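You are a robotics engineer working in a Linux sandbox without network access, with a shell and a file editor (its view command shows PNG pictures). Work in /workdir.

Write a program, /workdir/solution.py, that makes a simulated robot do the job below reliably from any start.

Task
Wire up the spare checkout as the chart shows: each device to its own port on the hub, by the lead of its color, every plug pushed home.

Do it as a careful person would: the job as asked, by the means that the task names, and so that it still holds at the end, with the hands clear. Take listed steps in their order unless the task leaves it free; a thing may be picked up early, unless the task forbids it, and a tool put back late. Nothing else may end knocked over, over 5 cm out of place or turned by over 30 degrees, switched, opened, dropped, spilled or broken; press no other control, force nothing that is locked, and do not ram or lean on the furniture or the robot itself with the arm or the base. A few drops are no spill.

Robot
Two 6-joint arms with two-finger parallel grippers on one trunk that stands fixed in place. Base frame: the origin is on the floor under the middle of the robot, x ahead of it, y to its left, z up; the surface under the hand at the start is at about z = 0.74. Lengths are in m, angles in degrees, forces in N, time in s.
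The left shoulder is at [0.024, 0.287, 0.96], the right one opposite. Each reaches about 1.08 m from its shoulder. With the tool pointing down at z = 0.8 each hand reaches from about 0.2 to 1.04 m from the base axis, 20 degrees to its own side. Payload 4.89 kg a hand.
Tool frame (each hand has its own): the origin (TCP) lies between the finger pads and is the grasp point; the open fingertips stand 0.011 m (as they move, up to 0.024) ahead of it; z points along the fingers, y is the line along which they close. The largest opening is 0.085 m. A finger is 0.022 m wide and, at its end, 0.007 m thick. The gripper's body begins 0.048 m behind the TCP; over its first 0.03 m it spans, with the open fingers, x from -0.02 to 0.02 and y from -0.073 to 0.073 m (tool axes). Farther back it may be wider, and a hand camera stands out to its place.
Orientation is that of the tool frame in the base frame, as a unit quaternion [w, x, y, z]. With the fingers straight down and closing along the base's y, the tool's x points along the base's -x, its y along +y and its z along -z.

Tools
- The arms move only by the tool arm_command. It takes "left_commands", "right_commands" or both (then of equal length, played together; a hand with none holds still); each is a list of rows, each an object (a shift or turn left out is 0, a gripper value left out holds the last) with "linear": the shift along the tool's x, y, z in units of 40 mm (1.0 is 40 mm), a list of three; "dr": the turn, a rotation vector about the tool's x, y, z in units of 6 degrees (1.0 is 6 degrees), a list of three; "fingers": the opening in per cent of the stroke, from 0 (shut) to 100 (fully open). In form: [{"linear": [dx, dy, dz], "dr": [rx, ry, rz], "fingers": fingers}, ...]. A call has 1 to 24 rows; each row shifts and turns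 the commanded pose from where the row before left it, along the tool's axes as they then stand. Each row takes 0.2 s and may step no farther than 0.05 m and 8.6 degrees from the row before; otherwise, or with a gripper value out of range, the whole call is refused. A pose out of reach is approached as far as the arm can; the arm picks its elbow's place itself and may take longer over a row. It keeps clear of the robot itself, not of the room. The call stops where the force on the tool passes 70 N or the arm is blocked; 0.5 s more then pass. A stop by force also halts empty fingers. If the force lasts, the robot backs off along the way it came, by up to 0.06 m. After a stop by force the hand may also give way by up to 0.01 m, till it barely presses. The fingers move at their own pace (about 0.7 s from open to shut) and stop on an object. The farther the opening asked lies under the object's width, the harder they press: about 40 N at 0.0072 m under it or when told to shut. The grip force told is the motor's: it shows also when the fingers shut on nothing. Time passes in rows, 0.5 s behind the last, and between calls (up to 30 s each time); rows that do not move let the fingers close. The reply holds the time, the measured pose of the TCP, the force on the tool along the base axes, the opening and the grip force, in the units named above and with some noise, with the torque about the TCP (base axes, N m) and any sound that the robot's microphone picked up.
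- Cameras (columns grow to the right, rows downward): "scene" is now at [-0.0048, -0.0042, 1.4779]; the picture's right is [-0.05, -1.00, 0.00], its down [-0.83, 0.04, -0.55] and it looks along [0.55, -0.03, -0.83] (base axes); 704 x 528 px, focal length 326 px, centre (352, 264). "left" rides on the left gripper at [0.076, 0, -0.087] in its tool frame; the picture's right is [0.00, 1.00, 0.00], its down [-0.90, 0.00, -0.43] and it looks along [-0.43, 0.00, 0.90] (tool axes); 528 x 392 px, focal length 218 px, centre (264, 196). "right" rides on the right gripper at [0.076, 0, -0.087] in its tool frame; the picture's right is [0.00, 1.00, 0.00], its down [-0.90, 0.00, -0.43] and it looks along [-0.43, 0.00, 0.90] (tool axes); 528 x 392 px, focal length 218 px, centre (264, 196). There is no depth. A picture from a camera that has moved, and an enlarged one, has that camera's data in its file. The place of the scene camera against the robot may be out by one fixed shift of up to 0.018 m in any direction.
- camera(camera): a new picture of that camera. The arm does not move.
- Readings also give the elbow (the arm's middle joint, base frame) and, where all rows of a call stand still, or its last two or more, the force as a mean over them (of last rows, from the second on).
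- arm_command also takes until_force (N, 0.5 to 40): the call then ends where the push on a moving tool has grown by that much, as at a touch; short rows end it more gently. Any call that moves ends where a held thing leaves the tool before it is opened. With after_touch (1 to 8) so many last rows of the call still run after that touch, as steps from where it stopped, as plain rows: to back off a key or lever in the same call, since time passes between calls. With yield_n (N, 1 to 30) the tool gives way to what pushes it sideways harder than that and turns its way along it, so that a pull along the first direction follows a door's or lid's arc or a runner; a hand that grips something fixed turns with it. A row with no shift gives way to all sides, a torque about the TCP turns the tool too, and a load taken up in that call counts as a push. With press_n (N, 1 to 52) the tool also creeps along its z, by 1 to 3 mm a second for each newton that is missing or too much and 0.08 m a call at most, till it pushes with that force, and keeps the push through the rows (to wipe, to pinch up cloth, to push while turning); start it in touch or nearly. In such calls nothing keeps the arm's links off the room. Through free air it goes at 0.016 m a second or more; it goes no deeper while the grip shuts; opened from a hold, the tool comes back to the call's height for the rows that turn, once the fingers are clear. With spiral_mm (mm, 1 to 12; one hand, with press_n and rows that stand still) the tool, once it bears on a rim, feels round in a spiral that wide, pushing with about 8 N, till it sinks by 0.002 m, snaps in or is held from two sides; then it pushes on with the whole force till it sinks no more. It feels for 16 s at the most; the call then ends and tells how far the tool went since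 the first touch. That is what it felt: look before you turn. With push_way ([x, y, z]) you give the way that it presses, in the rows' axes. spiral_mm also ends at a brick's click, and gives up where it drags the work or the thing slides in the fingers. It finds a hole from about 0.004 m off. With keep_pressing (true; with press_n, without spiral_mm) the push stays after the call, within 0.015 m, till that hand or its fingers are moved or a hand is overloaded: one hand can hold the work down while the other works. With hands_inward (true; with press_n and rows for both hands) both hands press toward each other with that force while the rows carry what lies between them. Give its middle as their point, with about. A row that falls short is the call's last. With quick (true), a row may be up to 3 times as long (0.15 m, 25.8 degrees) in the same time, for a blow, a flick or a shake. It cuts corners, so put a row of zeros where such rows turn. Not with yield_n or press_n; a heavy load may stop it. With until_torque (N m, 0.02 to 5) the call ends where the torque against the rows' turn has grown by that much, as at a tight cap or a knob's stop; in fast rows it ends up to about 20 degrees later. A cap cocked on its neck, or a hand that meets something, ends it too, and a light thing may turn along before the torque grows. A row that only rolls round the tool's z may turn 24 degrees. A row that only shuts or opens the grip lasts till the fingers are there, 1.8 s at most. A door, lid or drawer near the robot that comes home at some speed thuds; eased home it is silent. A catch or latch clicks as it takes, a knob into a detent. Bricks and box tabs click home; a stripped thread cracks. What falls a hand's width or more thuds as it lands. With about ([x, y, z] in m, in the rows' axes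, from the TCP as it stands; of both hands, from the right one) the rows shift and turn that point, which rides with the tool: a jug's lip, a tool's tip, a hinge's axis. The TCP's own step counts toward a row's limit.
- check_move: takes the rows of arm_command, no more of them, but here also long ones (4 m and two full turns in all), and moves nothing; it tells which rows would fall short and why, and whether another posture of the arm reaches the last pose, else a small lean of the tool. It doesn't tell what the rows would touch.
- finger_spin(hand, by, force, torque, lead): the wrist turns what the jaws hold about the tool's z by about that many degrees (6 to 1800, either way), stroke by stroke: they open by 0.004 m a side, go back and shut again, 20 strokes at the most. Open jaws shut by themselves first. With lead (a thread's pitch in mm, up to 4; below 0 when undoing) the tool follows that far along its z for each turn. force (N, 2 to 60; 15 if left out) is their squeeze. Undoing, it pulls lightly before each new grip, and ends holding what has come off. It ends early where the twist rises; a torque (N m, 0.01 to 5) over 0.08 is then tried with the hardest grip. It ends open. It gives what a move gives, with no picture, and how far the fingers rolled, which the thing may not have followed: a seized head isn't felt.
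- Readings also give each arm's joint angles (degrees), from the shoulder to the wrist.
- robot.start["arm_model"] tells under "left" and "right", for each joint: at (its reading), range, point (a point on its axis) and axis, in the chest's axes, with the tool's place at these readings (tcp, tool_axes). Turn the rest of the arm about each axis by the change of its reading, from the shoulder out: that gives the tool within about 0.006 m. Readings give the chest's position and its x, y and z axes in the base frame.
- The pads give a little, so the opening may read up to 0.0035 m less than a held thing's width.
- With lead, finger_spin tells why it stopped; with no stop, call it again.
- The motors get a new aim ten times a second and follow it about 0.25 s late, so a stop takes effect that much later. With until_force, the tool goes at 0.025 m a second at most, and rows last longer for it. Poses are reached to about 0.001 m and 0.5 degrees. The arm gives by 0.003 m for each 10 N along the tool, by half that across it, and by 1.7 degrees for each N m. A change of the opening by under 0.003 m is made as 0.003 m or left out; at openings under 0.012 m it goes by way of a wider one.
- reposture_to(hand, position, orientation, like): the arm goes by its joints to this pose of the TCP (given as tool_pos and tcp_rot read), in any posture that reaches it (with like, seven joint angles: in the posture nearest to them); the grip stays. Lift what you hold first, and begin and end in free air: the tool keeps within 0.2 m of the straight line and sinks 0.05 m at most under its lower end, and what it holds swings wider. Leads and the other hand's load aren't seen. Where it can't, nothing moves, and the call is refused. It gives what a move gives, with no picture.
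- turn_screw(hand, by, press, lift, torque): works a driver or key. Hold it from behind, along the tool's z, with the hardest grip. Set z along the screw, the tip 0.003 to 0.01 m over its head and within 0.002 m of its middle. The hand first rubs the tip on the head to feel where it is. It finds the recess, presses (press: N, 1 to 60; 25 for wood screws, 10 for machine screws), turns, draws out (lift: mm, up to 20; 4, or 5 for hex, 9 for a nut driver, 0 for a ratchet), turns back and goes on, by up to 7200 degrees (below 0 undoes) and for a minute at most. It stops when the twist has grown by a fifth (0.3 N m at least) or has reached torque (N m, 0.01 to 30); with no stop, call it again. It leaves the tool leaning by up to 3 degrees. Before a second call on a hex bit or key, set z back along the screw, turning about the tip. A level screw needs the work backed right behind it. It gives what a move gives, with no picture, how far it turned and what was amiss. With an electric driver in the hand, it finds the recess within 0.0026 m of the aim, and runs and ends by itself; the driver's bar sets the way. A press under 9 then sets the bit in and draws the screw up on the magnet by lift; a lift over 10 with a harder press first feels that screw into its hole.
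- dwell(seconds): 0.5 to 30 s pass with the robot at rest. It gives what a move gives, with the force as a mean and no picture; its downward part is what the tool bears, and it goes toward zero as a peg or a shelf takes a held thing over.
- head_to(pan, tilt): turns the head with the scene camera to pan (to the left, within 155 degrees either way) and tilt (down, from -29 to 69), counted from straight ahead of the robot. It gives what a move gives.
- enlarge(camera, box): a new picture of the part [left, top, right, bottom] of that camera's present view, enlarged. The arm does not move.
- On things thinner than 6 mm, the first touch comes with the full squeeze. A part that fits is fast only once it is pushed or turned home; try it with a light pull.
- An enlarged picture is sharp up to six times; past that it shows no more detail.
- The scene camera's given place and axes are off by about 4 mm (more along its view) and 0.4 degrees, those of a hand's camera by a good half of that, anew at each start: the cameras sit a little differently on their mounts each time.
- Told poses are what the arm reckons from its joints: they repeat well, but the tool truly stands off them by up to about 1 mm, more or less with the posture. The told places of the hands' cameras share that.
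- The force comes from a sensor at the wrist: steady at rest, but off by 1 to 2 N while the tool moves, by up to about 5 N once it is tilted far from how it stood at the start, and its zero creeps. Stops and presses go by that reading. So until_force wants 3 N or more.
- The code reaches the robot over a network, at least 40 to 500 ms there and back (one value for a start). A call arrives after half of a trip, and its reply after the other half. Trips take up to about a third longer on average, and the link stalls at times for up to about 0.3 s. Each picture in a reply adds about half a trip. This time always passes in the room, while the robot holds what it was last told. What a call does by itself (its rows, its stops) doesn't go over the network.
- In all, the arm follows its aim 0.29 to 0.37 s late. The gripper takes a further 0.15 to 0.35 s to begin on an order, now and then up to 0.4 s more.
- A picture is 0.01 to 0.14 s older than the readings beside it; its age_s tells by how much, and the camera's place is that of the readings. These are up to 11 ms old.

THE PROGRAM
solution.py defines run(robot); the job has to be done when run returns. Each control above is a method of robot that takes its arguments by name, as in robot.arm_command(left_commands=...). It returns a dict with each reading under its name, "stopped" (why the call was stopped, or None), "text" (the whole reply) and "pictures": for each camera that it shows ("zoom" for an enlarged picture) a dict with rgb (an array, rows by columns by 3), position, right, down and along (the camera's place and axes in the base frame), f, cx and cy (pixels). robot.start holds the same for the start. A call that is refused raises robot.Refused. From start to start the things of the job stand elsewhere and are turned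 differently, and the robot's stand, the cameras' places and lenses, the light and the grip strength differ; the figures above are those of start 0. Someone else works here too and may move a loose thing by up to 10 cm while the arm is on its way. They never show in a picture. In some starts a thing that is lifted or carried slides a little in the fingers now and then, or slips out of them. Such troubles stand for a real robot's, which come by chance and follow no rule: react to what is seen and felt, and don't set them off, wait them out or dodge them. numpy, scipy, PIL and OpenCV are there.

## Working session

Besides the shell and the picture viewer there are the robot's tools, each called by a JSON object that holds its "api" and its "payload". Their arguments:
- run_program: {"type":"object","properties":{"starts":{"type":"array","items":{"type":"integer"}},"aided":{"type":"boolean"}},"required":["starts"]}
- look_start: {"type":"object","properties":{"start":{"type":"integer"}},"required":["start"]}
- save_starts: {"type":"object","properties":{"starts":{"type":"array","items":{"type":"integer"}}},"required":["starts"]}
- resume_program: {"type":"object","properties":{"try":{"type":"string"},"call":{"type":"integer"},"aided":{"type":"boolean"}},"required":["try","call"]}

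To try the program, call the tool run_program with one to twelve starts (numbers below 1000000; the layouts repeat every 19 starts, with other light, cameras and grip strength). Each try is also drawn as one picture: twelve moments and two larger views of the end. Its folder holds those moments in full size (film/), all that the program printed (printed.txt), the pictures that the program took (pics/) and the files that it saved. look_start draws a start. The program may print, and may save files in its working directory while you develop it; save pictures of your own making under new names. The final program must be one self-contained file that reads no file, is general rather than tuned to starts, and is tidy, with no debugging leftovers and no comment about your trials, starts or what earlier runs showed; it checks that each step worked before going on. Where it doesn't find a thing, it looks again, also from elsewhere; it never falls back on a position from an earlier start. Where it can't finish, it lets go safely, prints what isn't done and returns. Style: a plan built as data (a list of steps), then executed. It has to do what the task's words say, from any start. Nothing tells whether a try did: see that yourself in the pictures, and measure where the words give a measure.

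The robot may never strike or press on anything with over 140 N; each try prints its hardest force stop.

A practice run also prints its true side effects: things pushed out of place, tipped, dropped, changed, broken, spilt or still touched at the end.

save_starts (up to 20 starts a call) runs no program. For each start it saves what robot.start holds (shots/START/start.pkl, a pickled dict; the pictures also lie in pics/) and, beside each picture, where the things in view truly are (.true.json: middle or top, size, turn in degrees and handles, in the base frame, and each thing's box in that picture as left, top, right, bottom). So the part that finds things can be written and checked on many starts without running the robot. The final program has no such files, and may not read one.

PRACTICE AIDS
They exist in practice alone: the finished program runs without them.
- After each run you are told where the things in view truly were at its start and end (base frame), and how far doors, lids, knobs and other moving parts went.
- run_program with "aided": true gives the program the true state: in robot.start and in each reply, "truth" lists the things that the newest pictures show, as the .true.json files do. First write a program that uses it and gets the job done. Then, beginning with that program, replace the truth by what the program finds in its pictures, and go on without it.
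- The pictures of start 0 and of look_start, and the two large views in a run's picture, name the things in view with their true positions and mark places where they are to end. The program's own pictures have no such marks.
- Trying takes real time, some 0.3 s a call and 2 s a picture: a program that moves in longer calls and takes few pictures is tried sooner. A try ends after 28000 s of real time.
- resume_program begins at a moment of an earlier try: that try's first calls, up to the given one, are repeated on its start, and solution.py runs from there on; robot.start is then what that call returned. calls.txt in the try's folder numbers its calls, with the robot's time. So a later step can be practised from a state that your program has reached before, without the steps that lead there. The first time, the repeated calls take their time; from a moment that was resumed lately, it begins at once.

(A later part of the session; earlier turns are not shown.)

{"api": "run_program", "payload": {"starts": [100,105,110,99,101,107,111,96,103,106,108,109]}}

```text
start 100: the program ran to its end; ended at 985 s after 665 calls; force stops 0; side effects: none; picture: runs/026_start100/film.png
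truly, at the start (base frame, m): green lead middle [0.366, 0.143, 0.743]; green plug middle [0.455, 0.064, 0.746], turned -105.0 degrees; green plug middle [0.483, 0.164, 0.746], turned -105.0 degrees; blue lead middle [0.309, -0.014, 0.743]; blue plug middle [0.379, -0.111, 0.746], turned -118.0 degrees; blue plug middle [0.428, -0.019, 0.746], turned -118.0 degrees; yellow lead middle [0.386, -0.055, 0.748]; yellow plug middle [0.503, -0.043, 0.747], turned -110.0 degrees; yellow plug middle [0.467, -0.141, 0.747], turned -110.0 degrees; red lead middle [0.365, -0.243, 0.743]; red plug middle [0.478, -0.206, 0.746], turned -98.0 degrees; red plug middle [0.464, -0.309, 0.746], turned -98.0 degrees; wiring chart middle [0.807, 0.059, 0.873], turned -96.0 degrees; globe middle [0.548, 0.505, 0.788], turned 90.0 degrees; machine lid middle [0.398, 0.48, 0.755], turned 90.0 degrees
truly, at the end (base frame, m): green lead middle [0.437, 0.161, 0.755]; green plug middle [0.532, 0.05, 0.772], turned -94.0 degrees; green plug middle [0.532, 0.265, 0.772], turned -90.0 degrees; blue lead middle [0.487, 0.123, 0.76]; blue plug middle [0.532, 0.004, 0.772], turned -93.0 degrees; blue plug middle [0.532, 0.146, 0.772], turned -90.0 degrees; yellow lead middle [0.431, -0.116, 0.758]; yellow plug middle [0.534, -0.043, 0.772], turned -90.0 degrees; yellow plug middle [0.534, -0.188, 0.772], turned -90.0 degrees; red lead middle [0.436, -0.196, 0.76]; red plug middle [0.532, -0.089, 0.772], turned -90.0 degrees; red plug middle [0.532, -0.303, 0.772], turned -90.0 degrees; machine lid middle [0.398, 0.48, 0.755], turned 90.0 degrees; globe middle [0.548, 0.505, 0.788], turned 90.0 degrees; lock knob middle [0.463, 0.61, 0.75], turned 90.0 degrees; sealing ring middle [0.343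, 0.615, 0.746], turned 90.0 degrees
connect: another cord lies on the blue plug
connect: the blue plug has to be taken anew to go into its port
connect: the blue plug does not lie flat
connect: the blue plug does not lie flat
connect: the fingers do not shut on the blue plug alone
connect: the fingers do not shut on the blue plug alone
Done: all eight plugs are home.

start 105: the program ran to its end; ended at 516 s after 462 calls; force stops 0; side effects: none; picture: runs/026_start105/film.png
truly, at the start (base frame, m): green lead middle [0.346, 0.083, 0.74]; green plug middle [0.465, 0.076, 0.746], turned -68.0 degrees; green plug middle [0.425, 0.172, 0.746], turned -67.0 degrees; blue lead middle [0.495, 0.045, 0.743]; blue plug middle [0.605, -0.001, 0.746], turned -87.0 degrees; blue plug middle [0.599, 0.103, 0.746], turned -87.0 degrees; yellow lead middle [0.412, -0.062, 0.743]; yellow plug middle [0.53, -0.037, 0.747], turned -103.0 degrees; yellow plug middle [0.506, -0.138, 0.747], turned -103.0 degrees; red lead middle [0.478, -0.268, 0.743]; red plug middle [0.574, -0.197, 0.746], turned -79.0 degrees; red plug middle [0.594, -0.299, 0.746], turned -79.0 degrees; globe middle [0.648, 0.505, 0.788], turned 90.0 degrees; machine lid middle [0.498, 0.48, 0.755], turned 90.0 degrees; gumball refill jar middle [0.928, 0.41, 0.815], turned -102.0 degrees; wiring chart middle [0.909, -0.073, 0.873], turned -87.0 degrees
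truly, at the end (base frame, m): green lead middle [0.537, 0.156, 0.758]; green plug middle [0.632, 0.049, 0.772], turned -90.0 degrees; green plug middle [0.632, 0.265, 0.772], turned -90.0 degrees; blue lead middle [0.529, 0.074, 0.755]; blue plug middle [0.632, 0.003, 0.772], turned -90.0 degrees; blue plug middle [0.632, 0.146, 0.772], turned -90.0 degrees; yellow lead middle [0.529, -0.115, 0.755]; yellow plug middle [0.634, -0.043, 0.772], turned -90.0 degrees; yellow plug middle [0.634, -0.188, 0.772], turned -90.0 degrees; red lead middle [0.537, -0.196, 0.755]; red plug middle [0.632, -0.089, 0.772], turned -90.0 degrees; red plug middle [0.632, -0.303, 0.772], turned -90.0 degrees; machine lid middle [0.498, 0.48, 0.755], turned 90.0 degrees; globe middle [0.648, 0.505, 0.788], turned 90.0 degrees; sealing ring middle [0.443, 0.615, 0.746], turned 90.0 degrees; lock knob middle [0.563, 0.61, 0.75], turned 90.0 degrees
connect: another cord lies on the yellow plug
Done: all eight plugs are home.

start 110: the program ran to its end; ended at 530 s after 431 calls; force stops 0; side effects: none; picture: runs/026_start110/film.png
truly, at the start (base frame, m): green lead middle [0.362, 0.194, 0.744]; green plug middle [0.48, 0.183, 0.746], turned -71.0 degrees; green plug middle [0.446, 0.281, 0.746], turned -69.0 degrees; blue lead middle [0.344, 0.128, 0.743]; blue plug middle [0.41, 0.029, 0.746], turned -121.0 degrees; blue plug middle [0.464, 0.117, 0.746], turned -119.0 degrees; yellow lead middle [0.358, -0.099, 0.743]; yellow plug middle [0.477, -0.08, 0.747], turned -107.0 degrees; yellow plug middle [0.447, -0.18, 0.747], turned -107.0 degrees; red lead middle [0.374, -0.261, 0.743]; red plug middle [0.493, -0.26, 0.746], turned -115.0 degrees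; red plug middle [0.448, -0.354, 0.746], turned -115.0 degrees; gumball refill jar middle [0.828, 0.41, 0.815], turned -102.0 degrees; globe middle [0.548, 0.505, 0.788], turned 90.0 degrees; machine lid middle [0.398, 0.48, 0.755], turned 90.0 degrees; center rod middle [0.583, 0.625, 0.799], turned 90.0 degrees
truly, at the end (base frame, m): green lead middle [0.438, 0.157, 0.757]; green plug middle [0.532, 0.049, 0.772], turned -90.0 degrees; green plug middle [0.532, 0.265, 0.772], turned -90.0 degrees; blue lead middle [0.449, 0.06, 0.757]; blue plug middle [0.532, 0.003, 0.772], turned -90.0 degrees; blue plug middle [0.532, 0.146, 0.772], turned -90.0 degrees; yellow lead middle [0.429, -0.115, 0.755]; yellow plug middle [0.534, -0.043, 0.772], turned -90.0 degrees; yellow plug middle [0.534, -0.188, 0.772], turned -90.0 degrees; red lead middle [0.437, -0.195, 0.758]; red plug middle [0.532, -0.089, 0.772], turned -90.0 degrees; red plug middle [0.532, -0.303, 0.772], turned -90.0 degrees; machine lid middle [0.398, 0.48, 0.755], turned 90.0 degrees; globe middle [0.548, 0.505, 0.788], turned 90.0 degrees; lock knob middle [0.463, 0.61, 0.75], turned 90.0 degrees; sealing ring middle [0.343, 0.615, 0.746], turned 90.0 degrees
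Done: all eight plugs are home.

start 99: the program ran to its end; ended at 448 s after 429 calls; force stops 0; side effects: none; picture: runs/026_start99/film.png
truly, at the start (base frame, m): green lead middle [0.282, -0.038, 0.743]; green plug middle [0.405, -0.046, 0.746], turned -70.0 degrees; green plug middle [0.356, 0.051, 0.746], turned -69.0 degrees; blue lead middle [0.379, -0.083, 0.743]; blue plug middle [0.498, -0.087, 0.746], turned -66.0 degrees; blue plug middle [0.456, 0.008, 0.746], turned -67.0 degrees; yellow lead middle [0.37, -0.216, 0.743]; yellow plug middle [0.464, -0.139, 0.747], turned -76.0 degrees; yellow plug middle [0.488, -0.24, 0.747], turned -77.0 degrees; red lead middle [0.316, -0.317, 0.744]; red plug middle [0.394, -0.226, 0.746], turned -67.0 degrees; red plug middle [0.436, -0.321, 0.746], turned -66.0 degrees; wiring chart middle [0.802, -0.178, 0.873], turned -88.0 degrees
truly, at the end (base frame, m): green lead middle [0.437, 0.057, 0.758]; green plug middle [0.532, -0.051, 0.772], turned -90.0 degrees; green plug middle [0.532, 0.165, 0.772], turned -90.0 degrees; blue lead middle [0.429, -0.025, 0.755]; blue plug middle [0.532, -0.097, 0.772], turned -90.0 degrees; blue plug middle [0.532, 0.046, 0.772], turned -90.0 degrees; yellow lead middle [0.429, -0.214, 0.755]; yellow plug middle [0.535, -0.143, 0.772], turned -90.0 degrees; yellow plug middle [0.535, -0.288, 0.772], turned -90.0 degrees; red lead middle [0.437, -0.296, 0.758]; red plug middle [0.533, -0.189, 0.772], turned -90.0 degrees; red plug middle [0.533, -0.403, 0.772], turned -90.0 degrees; globe middle [0.548, 0.405, 0.788], turned 90.0 degrees; machine lid middle [0.398, 0.38, 0.755], turned 90.0 degrees; lock knob middle [0.463, 0.51,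 0.75], turned 90.0 degrees; sealing ring middle [0.343, 0.515, 0.746], turned 90.0 degrees
Done: all eight plugs are home.

start 101: the program ran to its end; ended at 574 s after 434 calls; force stops 0; side effects: none; picture: runs/026_start101/film.png
truly, at the start (base frame, m): green lead middle [0.298, 0.225, 0.743]; green plug middle [0.41, 0.185, 0.746], turned -84.0 degrees; green plug middle [0.399, 0.289, 0.746], turned -84.0 degrees; blue lead middle [0.371, 0.09, 0.743]; blue plug middle [0.472, 0.026, 0.746], turned -96.0 degrees; blue plug middle [0.483, 0.13, 0.746], turned -96.0 degrees; yellow lead middle [0.321, -0.043, 0.743]; yellow plug middle [0.397, 0.051, 0.747], turned -64.0 degrees; yellow plug middle [0.442, -0.043, 0.747], turned -64.0 degrees; red lead middle [0.267, -0.15, 0.742]; red plug middle [0.381, -0.117, 0.746], turned -100.0 degrees; red plug middle [0.364, -0.22, 0.746], turned -100.0 degrees; gumball refill jar middle [0.828, 0.41, 0.815], turned -102.0 degrees; globe middle [0.548, 0.505, 0.788], turned 90.0 degrees; wiring chart middle [0.826, 0.059, 0.873], turned -89.0 degrees; center rod middle [0.583, 0.625, 0.799], turned 90.0 degrees
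truly, at the end (base frame, m): green lead middle [0.437, 0.157, 0.758]; green plug middle [0.532, 0.049, 0.772], turned -90.0 degrees; green plug middle [0.532, 0.265, 0.772], turned -90.0 degrees; blue lead middle [0.429, 0.075, 0.755]; blue plug middle [0.532, 0.003, 0.772], turned -90.0 degrees; blue plug middle [0.532, 0.146, 0.772], turned -90.0 degrees; yellow lead middle [0.429, -0.116, 0.755]; yellow plug middle [0.534, -0.043, 0.772], turned -90.0 degrees; yellow plug middle [0.534, -0.188, 0.772], turned -90.0 degrees; red lead middle [0.437, -0.196, 0.755]; red plug middle [0.532, -0.089, 0.772], turned -90.0 degrees; red plug middle [0.532, -0.303, 0.772], turned -90.0 degrees; machine lid middle [0.398, 0.48, 0.755], turned 90.0 degrees; globe middle [0.548, 0.505, 0.788], turned 90.0 degrees; lock knob middle [0.463, 0.61, 0.75], turned 90.0 degrees; sealing ring middle [0.343, 0.615, 0.746], turned 90.0 degrees
Done: all eight plugs are home.

start 107: the program ran to its end; ended at 582 s after 436 calls; force stops 0; side effects: none; picture: runs/026_start107/film.png
truly, at the start (base frame, m): green lead middle [0.3, 0.07, 0.744]; green plug middle [0.418, 0.062, 0.746], turned -65.0 degrees; green plug middle [0.38, 0.158, 0.746], turned -69.0 degrees; blue lead middle [0.347, 0.068, 0.743]; blue plug middle [0.452, 0.009, 0.746], turned -91.0 degrees; blue plug middle [0.456, 0.119, 0.746], turned -92.0 degrees; yellow lead middle [0.365, -0.113, 0.743]; yellow plug middle [0.461, -0.04, 0.747], turned -79.0 degrees; yellow plug middle [0.482, -0.142, 0.747], turned -79.0 degrees; red lead middle [0.373, -0.321, 0.743]; red plug middle [0.481, -0.27, 0.746], turned -90.0 degrees; red plug middle [0.48, -0.374, 0.746], turned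 -90.0 degrees; gumball refill jar middle [0.828, 0.41, 0.815], turned -102.0 degrees; wiring chart middle [0.793, -0.113, 0.873], turned -90.0 degrees; globe middle [0.548, 0.505, 0.788], turned 90.0 degrees; machine lid middle [0.398, 0.48, 0.755], turned 90.0 degrees
truly, at the end (base frame, m): green lead middle [0.437, 0.157, 0.758]; green plug middle [0.532, 0.049, 0.772], turned -90.0 degrees; green plug middle [0.532, 0.265, 0.772], turned -90.0 degrees; blue lead middle [0.429, 0.074, 0.755]; blue plug middle [0.532, 0.003, 0.772], turned -90.0 degrees; blue plug middle [0.532, 0.146, 0.772], turned -90.0 degrees; yellow lead middle [0.429, -0.115, 0.755]; yellow plug middle [0.534, -0.043, 0.772], turned -90.0 degrees; yellow plug middle [0.534, -0.188, 0.772], turned -90.0 degrees; red lead middle [0.437, -0.196, 0.758]; red plug middle [0.532, -0.089, 0.772], turned -90.0 degrees; red plug middle [0.532, -0.303, 0.772], turned -90.0 degrees; machine lid middle [0.398, 0.48, 0.755], turned 90.0 degrees; globe middle [0.548, 0.505, 0.788], turned 90.0 degrees; lock knob middle [0.463, 0.61, 0.75], turned 90.0 degrees; sealing ring middle [0.343, 0.615, 0.746], turned 90.0 degrees
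Done: all eight plugs are home.

start 111: the program ran to its end; ended at 542 s after 437 calls; force stops 0; side effects: none; picture: runs/026_start111/film.png
truly, at the start (base frame, m): green lead middle [0.311, 0.119, 0.744]; green plug middle [0.415, 0.049, 0.746], turned -101.0 degrees; green plug middle [0.419, 0.159, 0.746], turned -99.0 degrees; blue lead middle [0.377, 0.027, 0.743]; blue plug middle [0.494, 0.005, 0.746], turned -75.0 degrees; blue plug middle [0.467, 0.106, 0.746], turned -76.0 degrees; yellow lead middle [0.337, -0.089, 0.743]; yellow plug middle [0.447, -0.039, 0.747], turned -91.0 degrees; yellow plug middle [0.445, -0.143, 0.747], turned -91.0 degrees; red lead middle [0.354, -0.316, 0.743]; red plug middle [0.446, -0.242, 0.746], turned -77.0 degrees; red plug middle [0.47, -0.343, 0.746], turned -77.0 degrees; gumball refill jar middle [0.828, 0.41, 0.815], turned -102.0 degrees; globe middle [0.548, 0.505, 0.788], turned 90.0 degrees; wiring chart middle [0.82, 0.061, 0.873], turned -88.0 degrees
truly, at the end (base frame, m): green lead middle [0.437, 0.157, 0.758]; green plug middle [0.532, 0.049, 0.772], turned -90.0 degrees; green plug middle [0.532, 0.265, 0.772], turned -90.0 degrees; blue lead middle [0.429, 0.073, 0.755]; blue plug middle [0.532, 0.003, 0.772], turned -90.0 degrees; blue plug middle [0.532, 0.146, 0.772], turned -90.0 degrees; yellow lead middle [0.429, -0.115, 0.755]; yellow plug middle [0.534, -0.043, 0.772], turned -90.0 degrees; yellow plug middle [0.534, -0.188, 0.772], turned -90.0 degrees; red lead middle [0.437, -0.196, 0.758]; red plug middle [0.532, -0.089, 0.772], turned -90.0 degrees; red plug middle [0.532, -0.303, 0.772], turned -90.0 degrees; machine lid middle [0.398,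 0.48, 0.755], turned 90.0 degrees; globe middle [0.548, 0.505, 0.788], turned 90.0 degrees; lock knob middle [0.463, 0.61, 0.75], turned 90.0 degrees; sealing ring middle [0.343, 0.615, 0.746], turned 90.0 degrees
Done: all eight plugs are home.

start 96: the program ran to its end; ended at 514 s after 442 calls; force stops 0; side effects: none; picture: runs/026_start96/film.png
truly, at the start (base frame, m): green lead middle [0.319, 0.15, 0.742]; green plug middle [0.406, 0.065, 0.746], turned -108.0 degrees; green plug middle [0.436, 0.169, 0.747], turned -110.0 degrees; blue lead middle [0.445, 0.191, 0.743]; blue plug middle [0.525, 0.102, 0.746], turned -112.0 degrees; blue plug middle [0.564, 0.199, 0.746], turned -112.0 degrees; yellow lead middle [0.371, -0.088, 0.743]; yellow plug middle [0.489, -0.059, 0.747], turned -102.0 degrees; yellow plug middle [0.467, -0.161, 0.747], turned -102.0 degrees; red lead middle [0.434, -0.376, 0.743]; red plug middle [0.509, -0.283, 0.746], turned -65.0 degrees; red plug middle [0.553, -0.377, 0.746], turned -65.0 degrees; wiring chart middle [0.848, -0.121, 0.873], turned -97.0 degrees; globe middle [0.598, 0.505, 0.788], turned 90.0 degrees
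truly, at the end (base frame, m): green lead middle [0.488, 0.157, 0.755]; green plug middle [0.582, 0.049, 0.772], turned -90.0 degrees; green plug middle [0.582, 0.265, 0.772], turned -90.0 degrees; blue lead middle [0.479, 0.076, 0.755]; blue plug middle [0.582, 0.003, 0.772], turned -90.0 degrees; blue plug middle [0.582, 0.146, 0.772], turned -90.0 degrees; yellow lead middle [0.479, -0.115, 0.755]; yellow plug middle [0.584, -0.043, 0.772], turned -90.0 degrees; yellow plug middle [0.584, -0.188, 0.772], turned -90.0 degrees; red lead middle [0.487, -0.196, 0.758]; red plug middle [0.582, -0.089, 0.772], turned -90.0 degrees; red plug middle [0.582, -0.303, 0.772], turned -90.0 degrees; machine lid middle [0.448, 0.48, 0.755], turned 90.0 degrees; globe middle [0.598, 0.505, 0.788], turned 90.0 degrees; sealing ring middle [0.393, 0.615, 0.746], turned 90.0 degrees; lock knob middle [0.513, 0.61, 0.75], turned 90.0 degrees
Done: all eight plugs are home.

start 103: the program ran to its end; ended at 542 s after 439 calls; force stops 0; side effects: none; picture: runs/026_start103/film.png
truly, at the start (base frame, m): green lead middle [0.388, 0.205, 0.743]; green plug middle [0.482, 0.131, 0.746], turned -102.0 degrees; green plug middle [0.504, 0.232, 0.746], turned -102.0 degrees; blue lead middle [0.39, 0.058, 0.744]; blue plug middle [0.475, -0.024, 0.746], turned -107.0 degrees; blue plug middle [0.508, 0.075, 0.746], turned -108.0 degrees; yellow lead middle [0.379, -0.031, 0.743]; yellow plug middle [0.483, 0.023, 0.747], turned -94.0 degrees; yellow plug middle [0.493, -0.084, 0.747], turned -90.0 degrees; red lead middle [0.347, -0.316, 0.743]; red plug middle [0.463, -0.288, 0.746], turned -102.0 degrees; red plug middle [0.441, -0.39, 0.746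], turned -102.0 degrees; wiring chart middle [0.84, -0.123, 0.873], turned -94.0 degrees; globe middle [0.598, 0.455, 0.788], turned 90.0 degrees; machine lid middle [0.448, 0.43, 0.755], turned 90.0 degrees
truly, at the end (base frame, m): green lead middle [0.487, 0.107, 0.758]; green plug middle [0.582, -0.001, 0.772], turned -90.0 degrees; green plug middle [0.582, 0.215, 0.772], turned -89.0 degrees; blue lead middle [0.479, 0.025, 0.755]; blue plug middle [0.582, -0.047, 0.772], turned -90.0 degrees; blue plug middle [0.582, 0.096, 0.772], turned -90.0 degrees; yellow lead middle [0.479, -0.165, 0.755]; yellow plug middle [0.585, -0.093, 0.772], turned -90.0 degrees; yellow plug middle [0.585, -0.238, 0.772], turned -90.0 degrees; red lead middle [0.487, -0.246, 0.758]; red plug middle [0.582, -0.139, 0.772], turned -90.0 degrees; red plug middle [0.583, -0.353, 0.772], turned -91.0 degrees; machine lid middle [0.448, 0.43, 0.755], turned 90.0 degrees; globe middle [0.598, 0.455, 0.788], turned 90.0 degrees; sealing ring middle [0.393, 0.565, 0.746], turned 90.0 degrees; lock knob middle [0.513, 0.56, 0.75], turned 90.0 degrees
Done: all eight plugs are home.

start 106: the program ran to its end; ended at 464 s after 434 calls; force stops 0; side effects: none; picture: runs/026_start106/film.png
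truly, at the start (base frame, m): green lead middle [0.322, 0.311, 0.743]; green plug middle [0.394, 0.216, 0.746], turned -117.0 degrees; green plug middle [0.441, 0.308, 0.746], turned -117.0 degrees; blue lead middle [0.291, 0.065, 0.743]; blue plug middle [0.403, 0.024, 0.746], turned -84.0 degrees; blue plug middle [0.392, 0.128, 0.746], turned -84.0 degrees; yellow lead middle [0.33, -0.2, 0.743]; yellow plug middle [0.429, -0.131, 0.747], turned -80.0 degrees; yellow plug middle [0.446, -0.233, 0.747], turned -80.0 degrees; red lead middle [0.256, -0.293, 0.744]; red plug middle [0.347, -0.216, 0.746], turned -76.0 degrees; red plug middle [0.373, -0.317, 0.746], turned -76.0 degrees; wiring chart middle [0.744, -0.1, 0.873], turned -92.0 degrees
truly, at the end (base frame, m): green lead middle [0.387, 0.157, 0.758]; green plug middle [0.482, 0.049, 0.772], turned -90.0 degrees; green plug middle [0.482, 0.265, 0.772], turned -89.0 degrees; blue lead middle [0.379, 0.075, 0.755]; blue plug middle [0.482, 0.003, 0.772], turned -90.0 degrees; blue plug middle [0.482, 0.146, 0.772], turned -90.0 degrees; yellow lead middle [0.379, -0.116, 0.755]; yellow plug middle [0.484, -0.043, 0.772], turned -90.0 degrees; yellow plug middle [0.484, -0.188, 0.772], turned -90.0 degrees; red lead middle [0.386, -0.196, 0.758]; red plug middle [0.482, -0.089, 0.772], turned -90.0 degrees; red plug middle [0.482, -0.303, 0.772], turned -90.0 degrees; globe middle [0.498, 0.505, 0.788], turned 90.0 degrees; machine lid middle [0.348, 0.48, 0.755], turned 90.0 degrees; center rod middle [0.533, 0.625, 0.799], turned 90.0 degrees; lock knob middle [0.413, 0.61, 0.75], turned 90.0 degrees
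Done: all eight plugs are home.

start 108: the program ran to its end; ended at 494 s after 430 calls; force stops 0; side effects: none; picture: runs/026_start108/film.png
truly, at the start (base frame, m): green lead middle [0.361, 0.269, 0.743]; green plug middle [0.462, 0.205, 0.746], turned -97.0 degrees; green plug middle [0.474, 0.308, 0.746], turned -97.0 degrees; blue lead middle [0.388, 0.052, 0.743]; blue plug middle [0.499, 0.008, 0.746], turned -85.0 degrees; blue plug middle [0.491, 0.112, 0.746], turned -86.0 degrees; yellow lead middle [0.385, -0.018, 0.744]; yellow plug middle [0.486, 0.049, 0.747], turned -81.0 degrees; yellow plug middle [0.5, -0.054, 0.747], turned -84.0 degrees; red lead middle [0.346, -0.225, 0.743]; red plug middle [0.464, -0.21, 0.746], turned -108.0 degrees; red plug middle [0.431, -0.308, 0.746], turned -108.0 degrees; wiring chart middle [0.802, 0.037, 0.873], turned -91.0 degrees
truly, at the end (base frame, m): green lead middle [0.437, 0.157, 0.758]; green plug middle [0.532, 0.049, 0.772], turned -90.0 degrees; green plug middle [0.532, 0.265, 0.772], turned -90.0 degrees; blue lead middle [0.429, 0.074, 0.755]; blue plug middle [0.532, 0.003, 0.772], turned -90.0 degrees; blue plug middle [0.532, 0.146, 0.772], turned -90.0 degrees; yellow lead middle [0.429, -0.116, 0.755]; yellow plug middle [0.534, -0.043, 0.772], turned -90.0 degrees; yellow plug middle [0.534, -0.188, 0.772], turned -90.0 degrees; red lead middle [0.437, -0.196, 0.755]; red plug middle [0.532, -0.089, 0.772], turned -89.0 degrees; red plug middle [0.532, -0.303, 0.772], turned -90.0 degrees; machine lid middle [0.398, 0.48, 0.755], turned 90.0 degrees; globe middle [0.548, 0.505, 0.788], turned 90.0 degrees; lock knob middle [0.463, 0.61, 0.75],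 turned 90.0 degrees; sealing ring middle [0.343, 0.615, 0.746], turned 90.0 degrees
Done: all eight plugs are home.

start 109: the program ran to its end; ended at 483 s after 427 calls; force stops 0; side effects: none; picture: runs/026_start109/film.png
truly, at the start (base frame, m): green lead middle [0.426, 0.161, 0.743]; green plug middle [0.501, 0.072, 0.746], turned -108.0 degrees; green plug middle [0.548, 0.173, 0.746], turned -112.0 degrees; blue lead middle [0.369, 0.07, 0.744]; blue plug middle [0.481, 0.025, 0.746], turned -86.0 degrees; blue plug middle [0.47, 0.134, 0.746], turned -86.0 degrees; yellow lead middle [0.406, -0.112, 0.743]; yellow plug middle [0.497, -0.033, 0.747], turned -75.0 degrees; yellow plug middle [0.524, -0.133, 0.747], turned -75.0 degrees; red lead middle [0.36, -0.235, 0.743]; red plug middle [0.474, -0.201, 0.746], turned -99.0 degrees; red plug middle [0.457, -0.304, 0.746], turned -99.0 degrees; wiring chart middle [0.881, 0.08, 0.873], turned -89.0 degrees; gumball refill jar middle [0.878, 0.41, 0.815], turned -102.0 degrees; globe middle [0.598, 0.505, 0.788], turned 90.0 degrees; machine lid middle [0.448, 0.48, 0.755], turned 90.0 degrees
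truly, at the end (base frame, m): green lead middle [0.488, 0.157, 0.755]; green plug middle [0.582, 0.049, 0.772], turned -90.0 degrees; green plug middle [0.582, 0.265, 0.772], turned -90.0 degrees; blue lead middle [0.479, 0.074, 0.755]; blue plug middle [0.582, 0.003, 0.772], turned -90.0 degrees; blue plug middle [0.582, 0.146, 0.772], turned -90.0 degrees; yellow lead middle [0.479, -0.115, 0.755]; yellow plug middle [0.584, -0.043, 0.772], turned -90.0 degrees; yellow plug middle [0.585, -0.188, 0.772], turned -90.0 degrees; red lead middle [0.487, -0.196, 0.758]; red plug middle [0.582, -0.089, 0.772], turned -90.0 degrees; red plug middle [0.583, -0.303, 0.772], turned -90.0 degrees; machine lid middle [0.448, 0.48, 0.755], turned 90.0 degrees; globe middle [0.598, 0.505, 0.788], turned 90.0 degrees; sealing ring middle [0.393, 0.615, 0.746], turned 90.0 degrees; lock knob middle [0.513, 0.61, 0.75], turned 90.0 degrees
Done: all eight plugs are home.
```

```bash
cd /workdir && cmp solution.py dev/final_v3.py && echo same && wc -l solution.py && grep -n -i -E "DBG|truth|open\(|\.save|imwrite" solution.py | head; ls runs/026_start100; cat runs/026_start100/printed.txt | tail -30
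```

```text
same
1172 solution.py
calls.txt
film
film.png
pics
printed.txt
solution.py
connect: another cord lies on the blue plug
connect: the blue plug has to be taken anew to go into its port
connect: the blue plug does not lie flat
connect: the blue plug does not lie flat
connect: the fingers do not shut on the blue plug alone
connect: the fingers do not shut on the blue plug alone
Done: all eight plugs are home.
```

View /workdir/runs/026_start100/film.png

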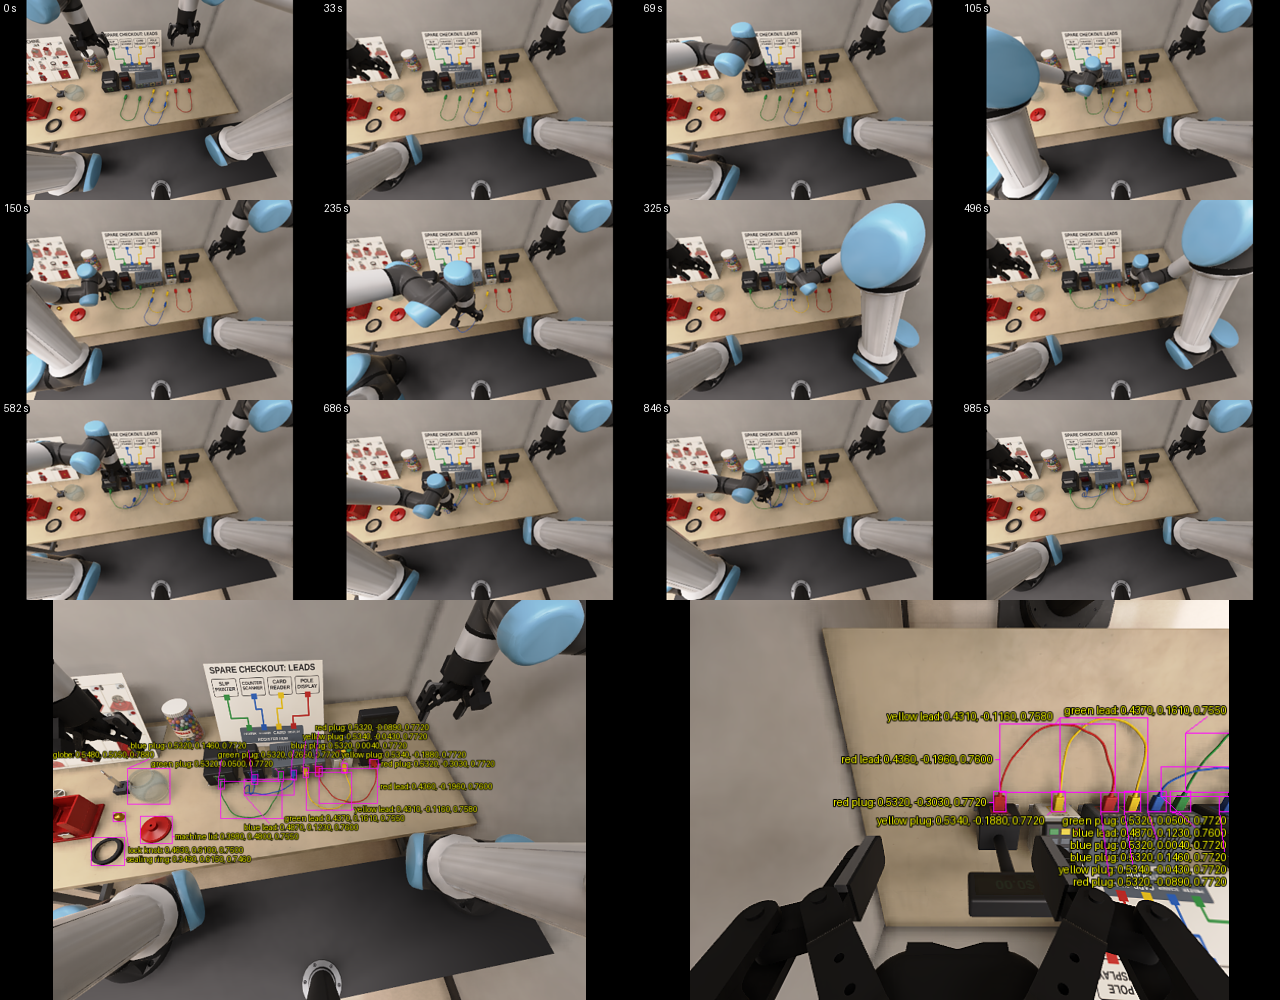

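View /workdir/runs/026_start105/film.png

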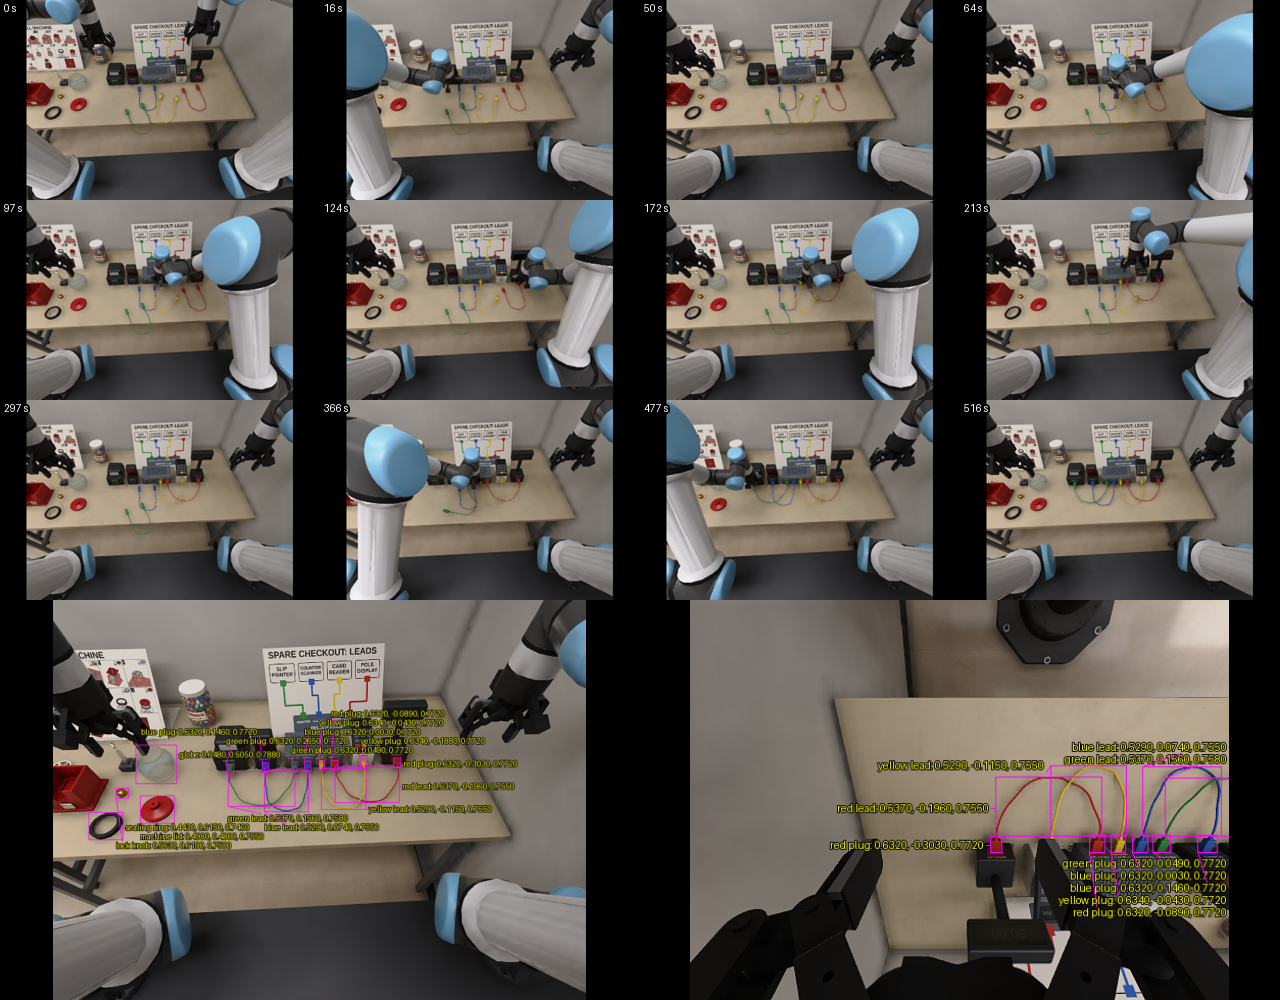

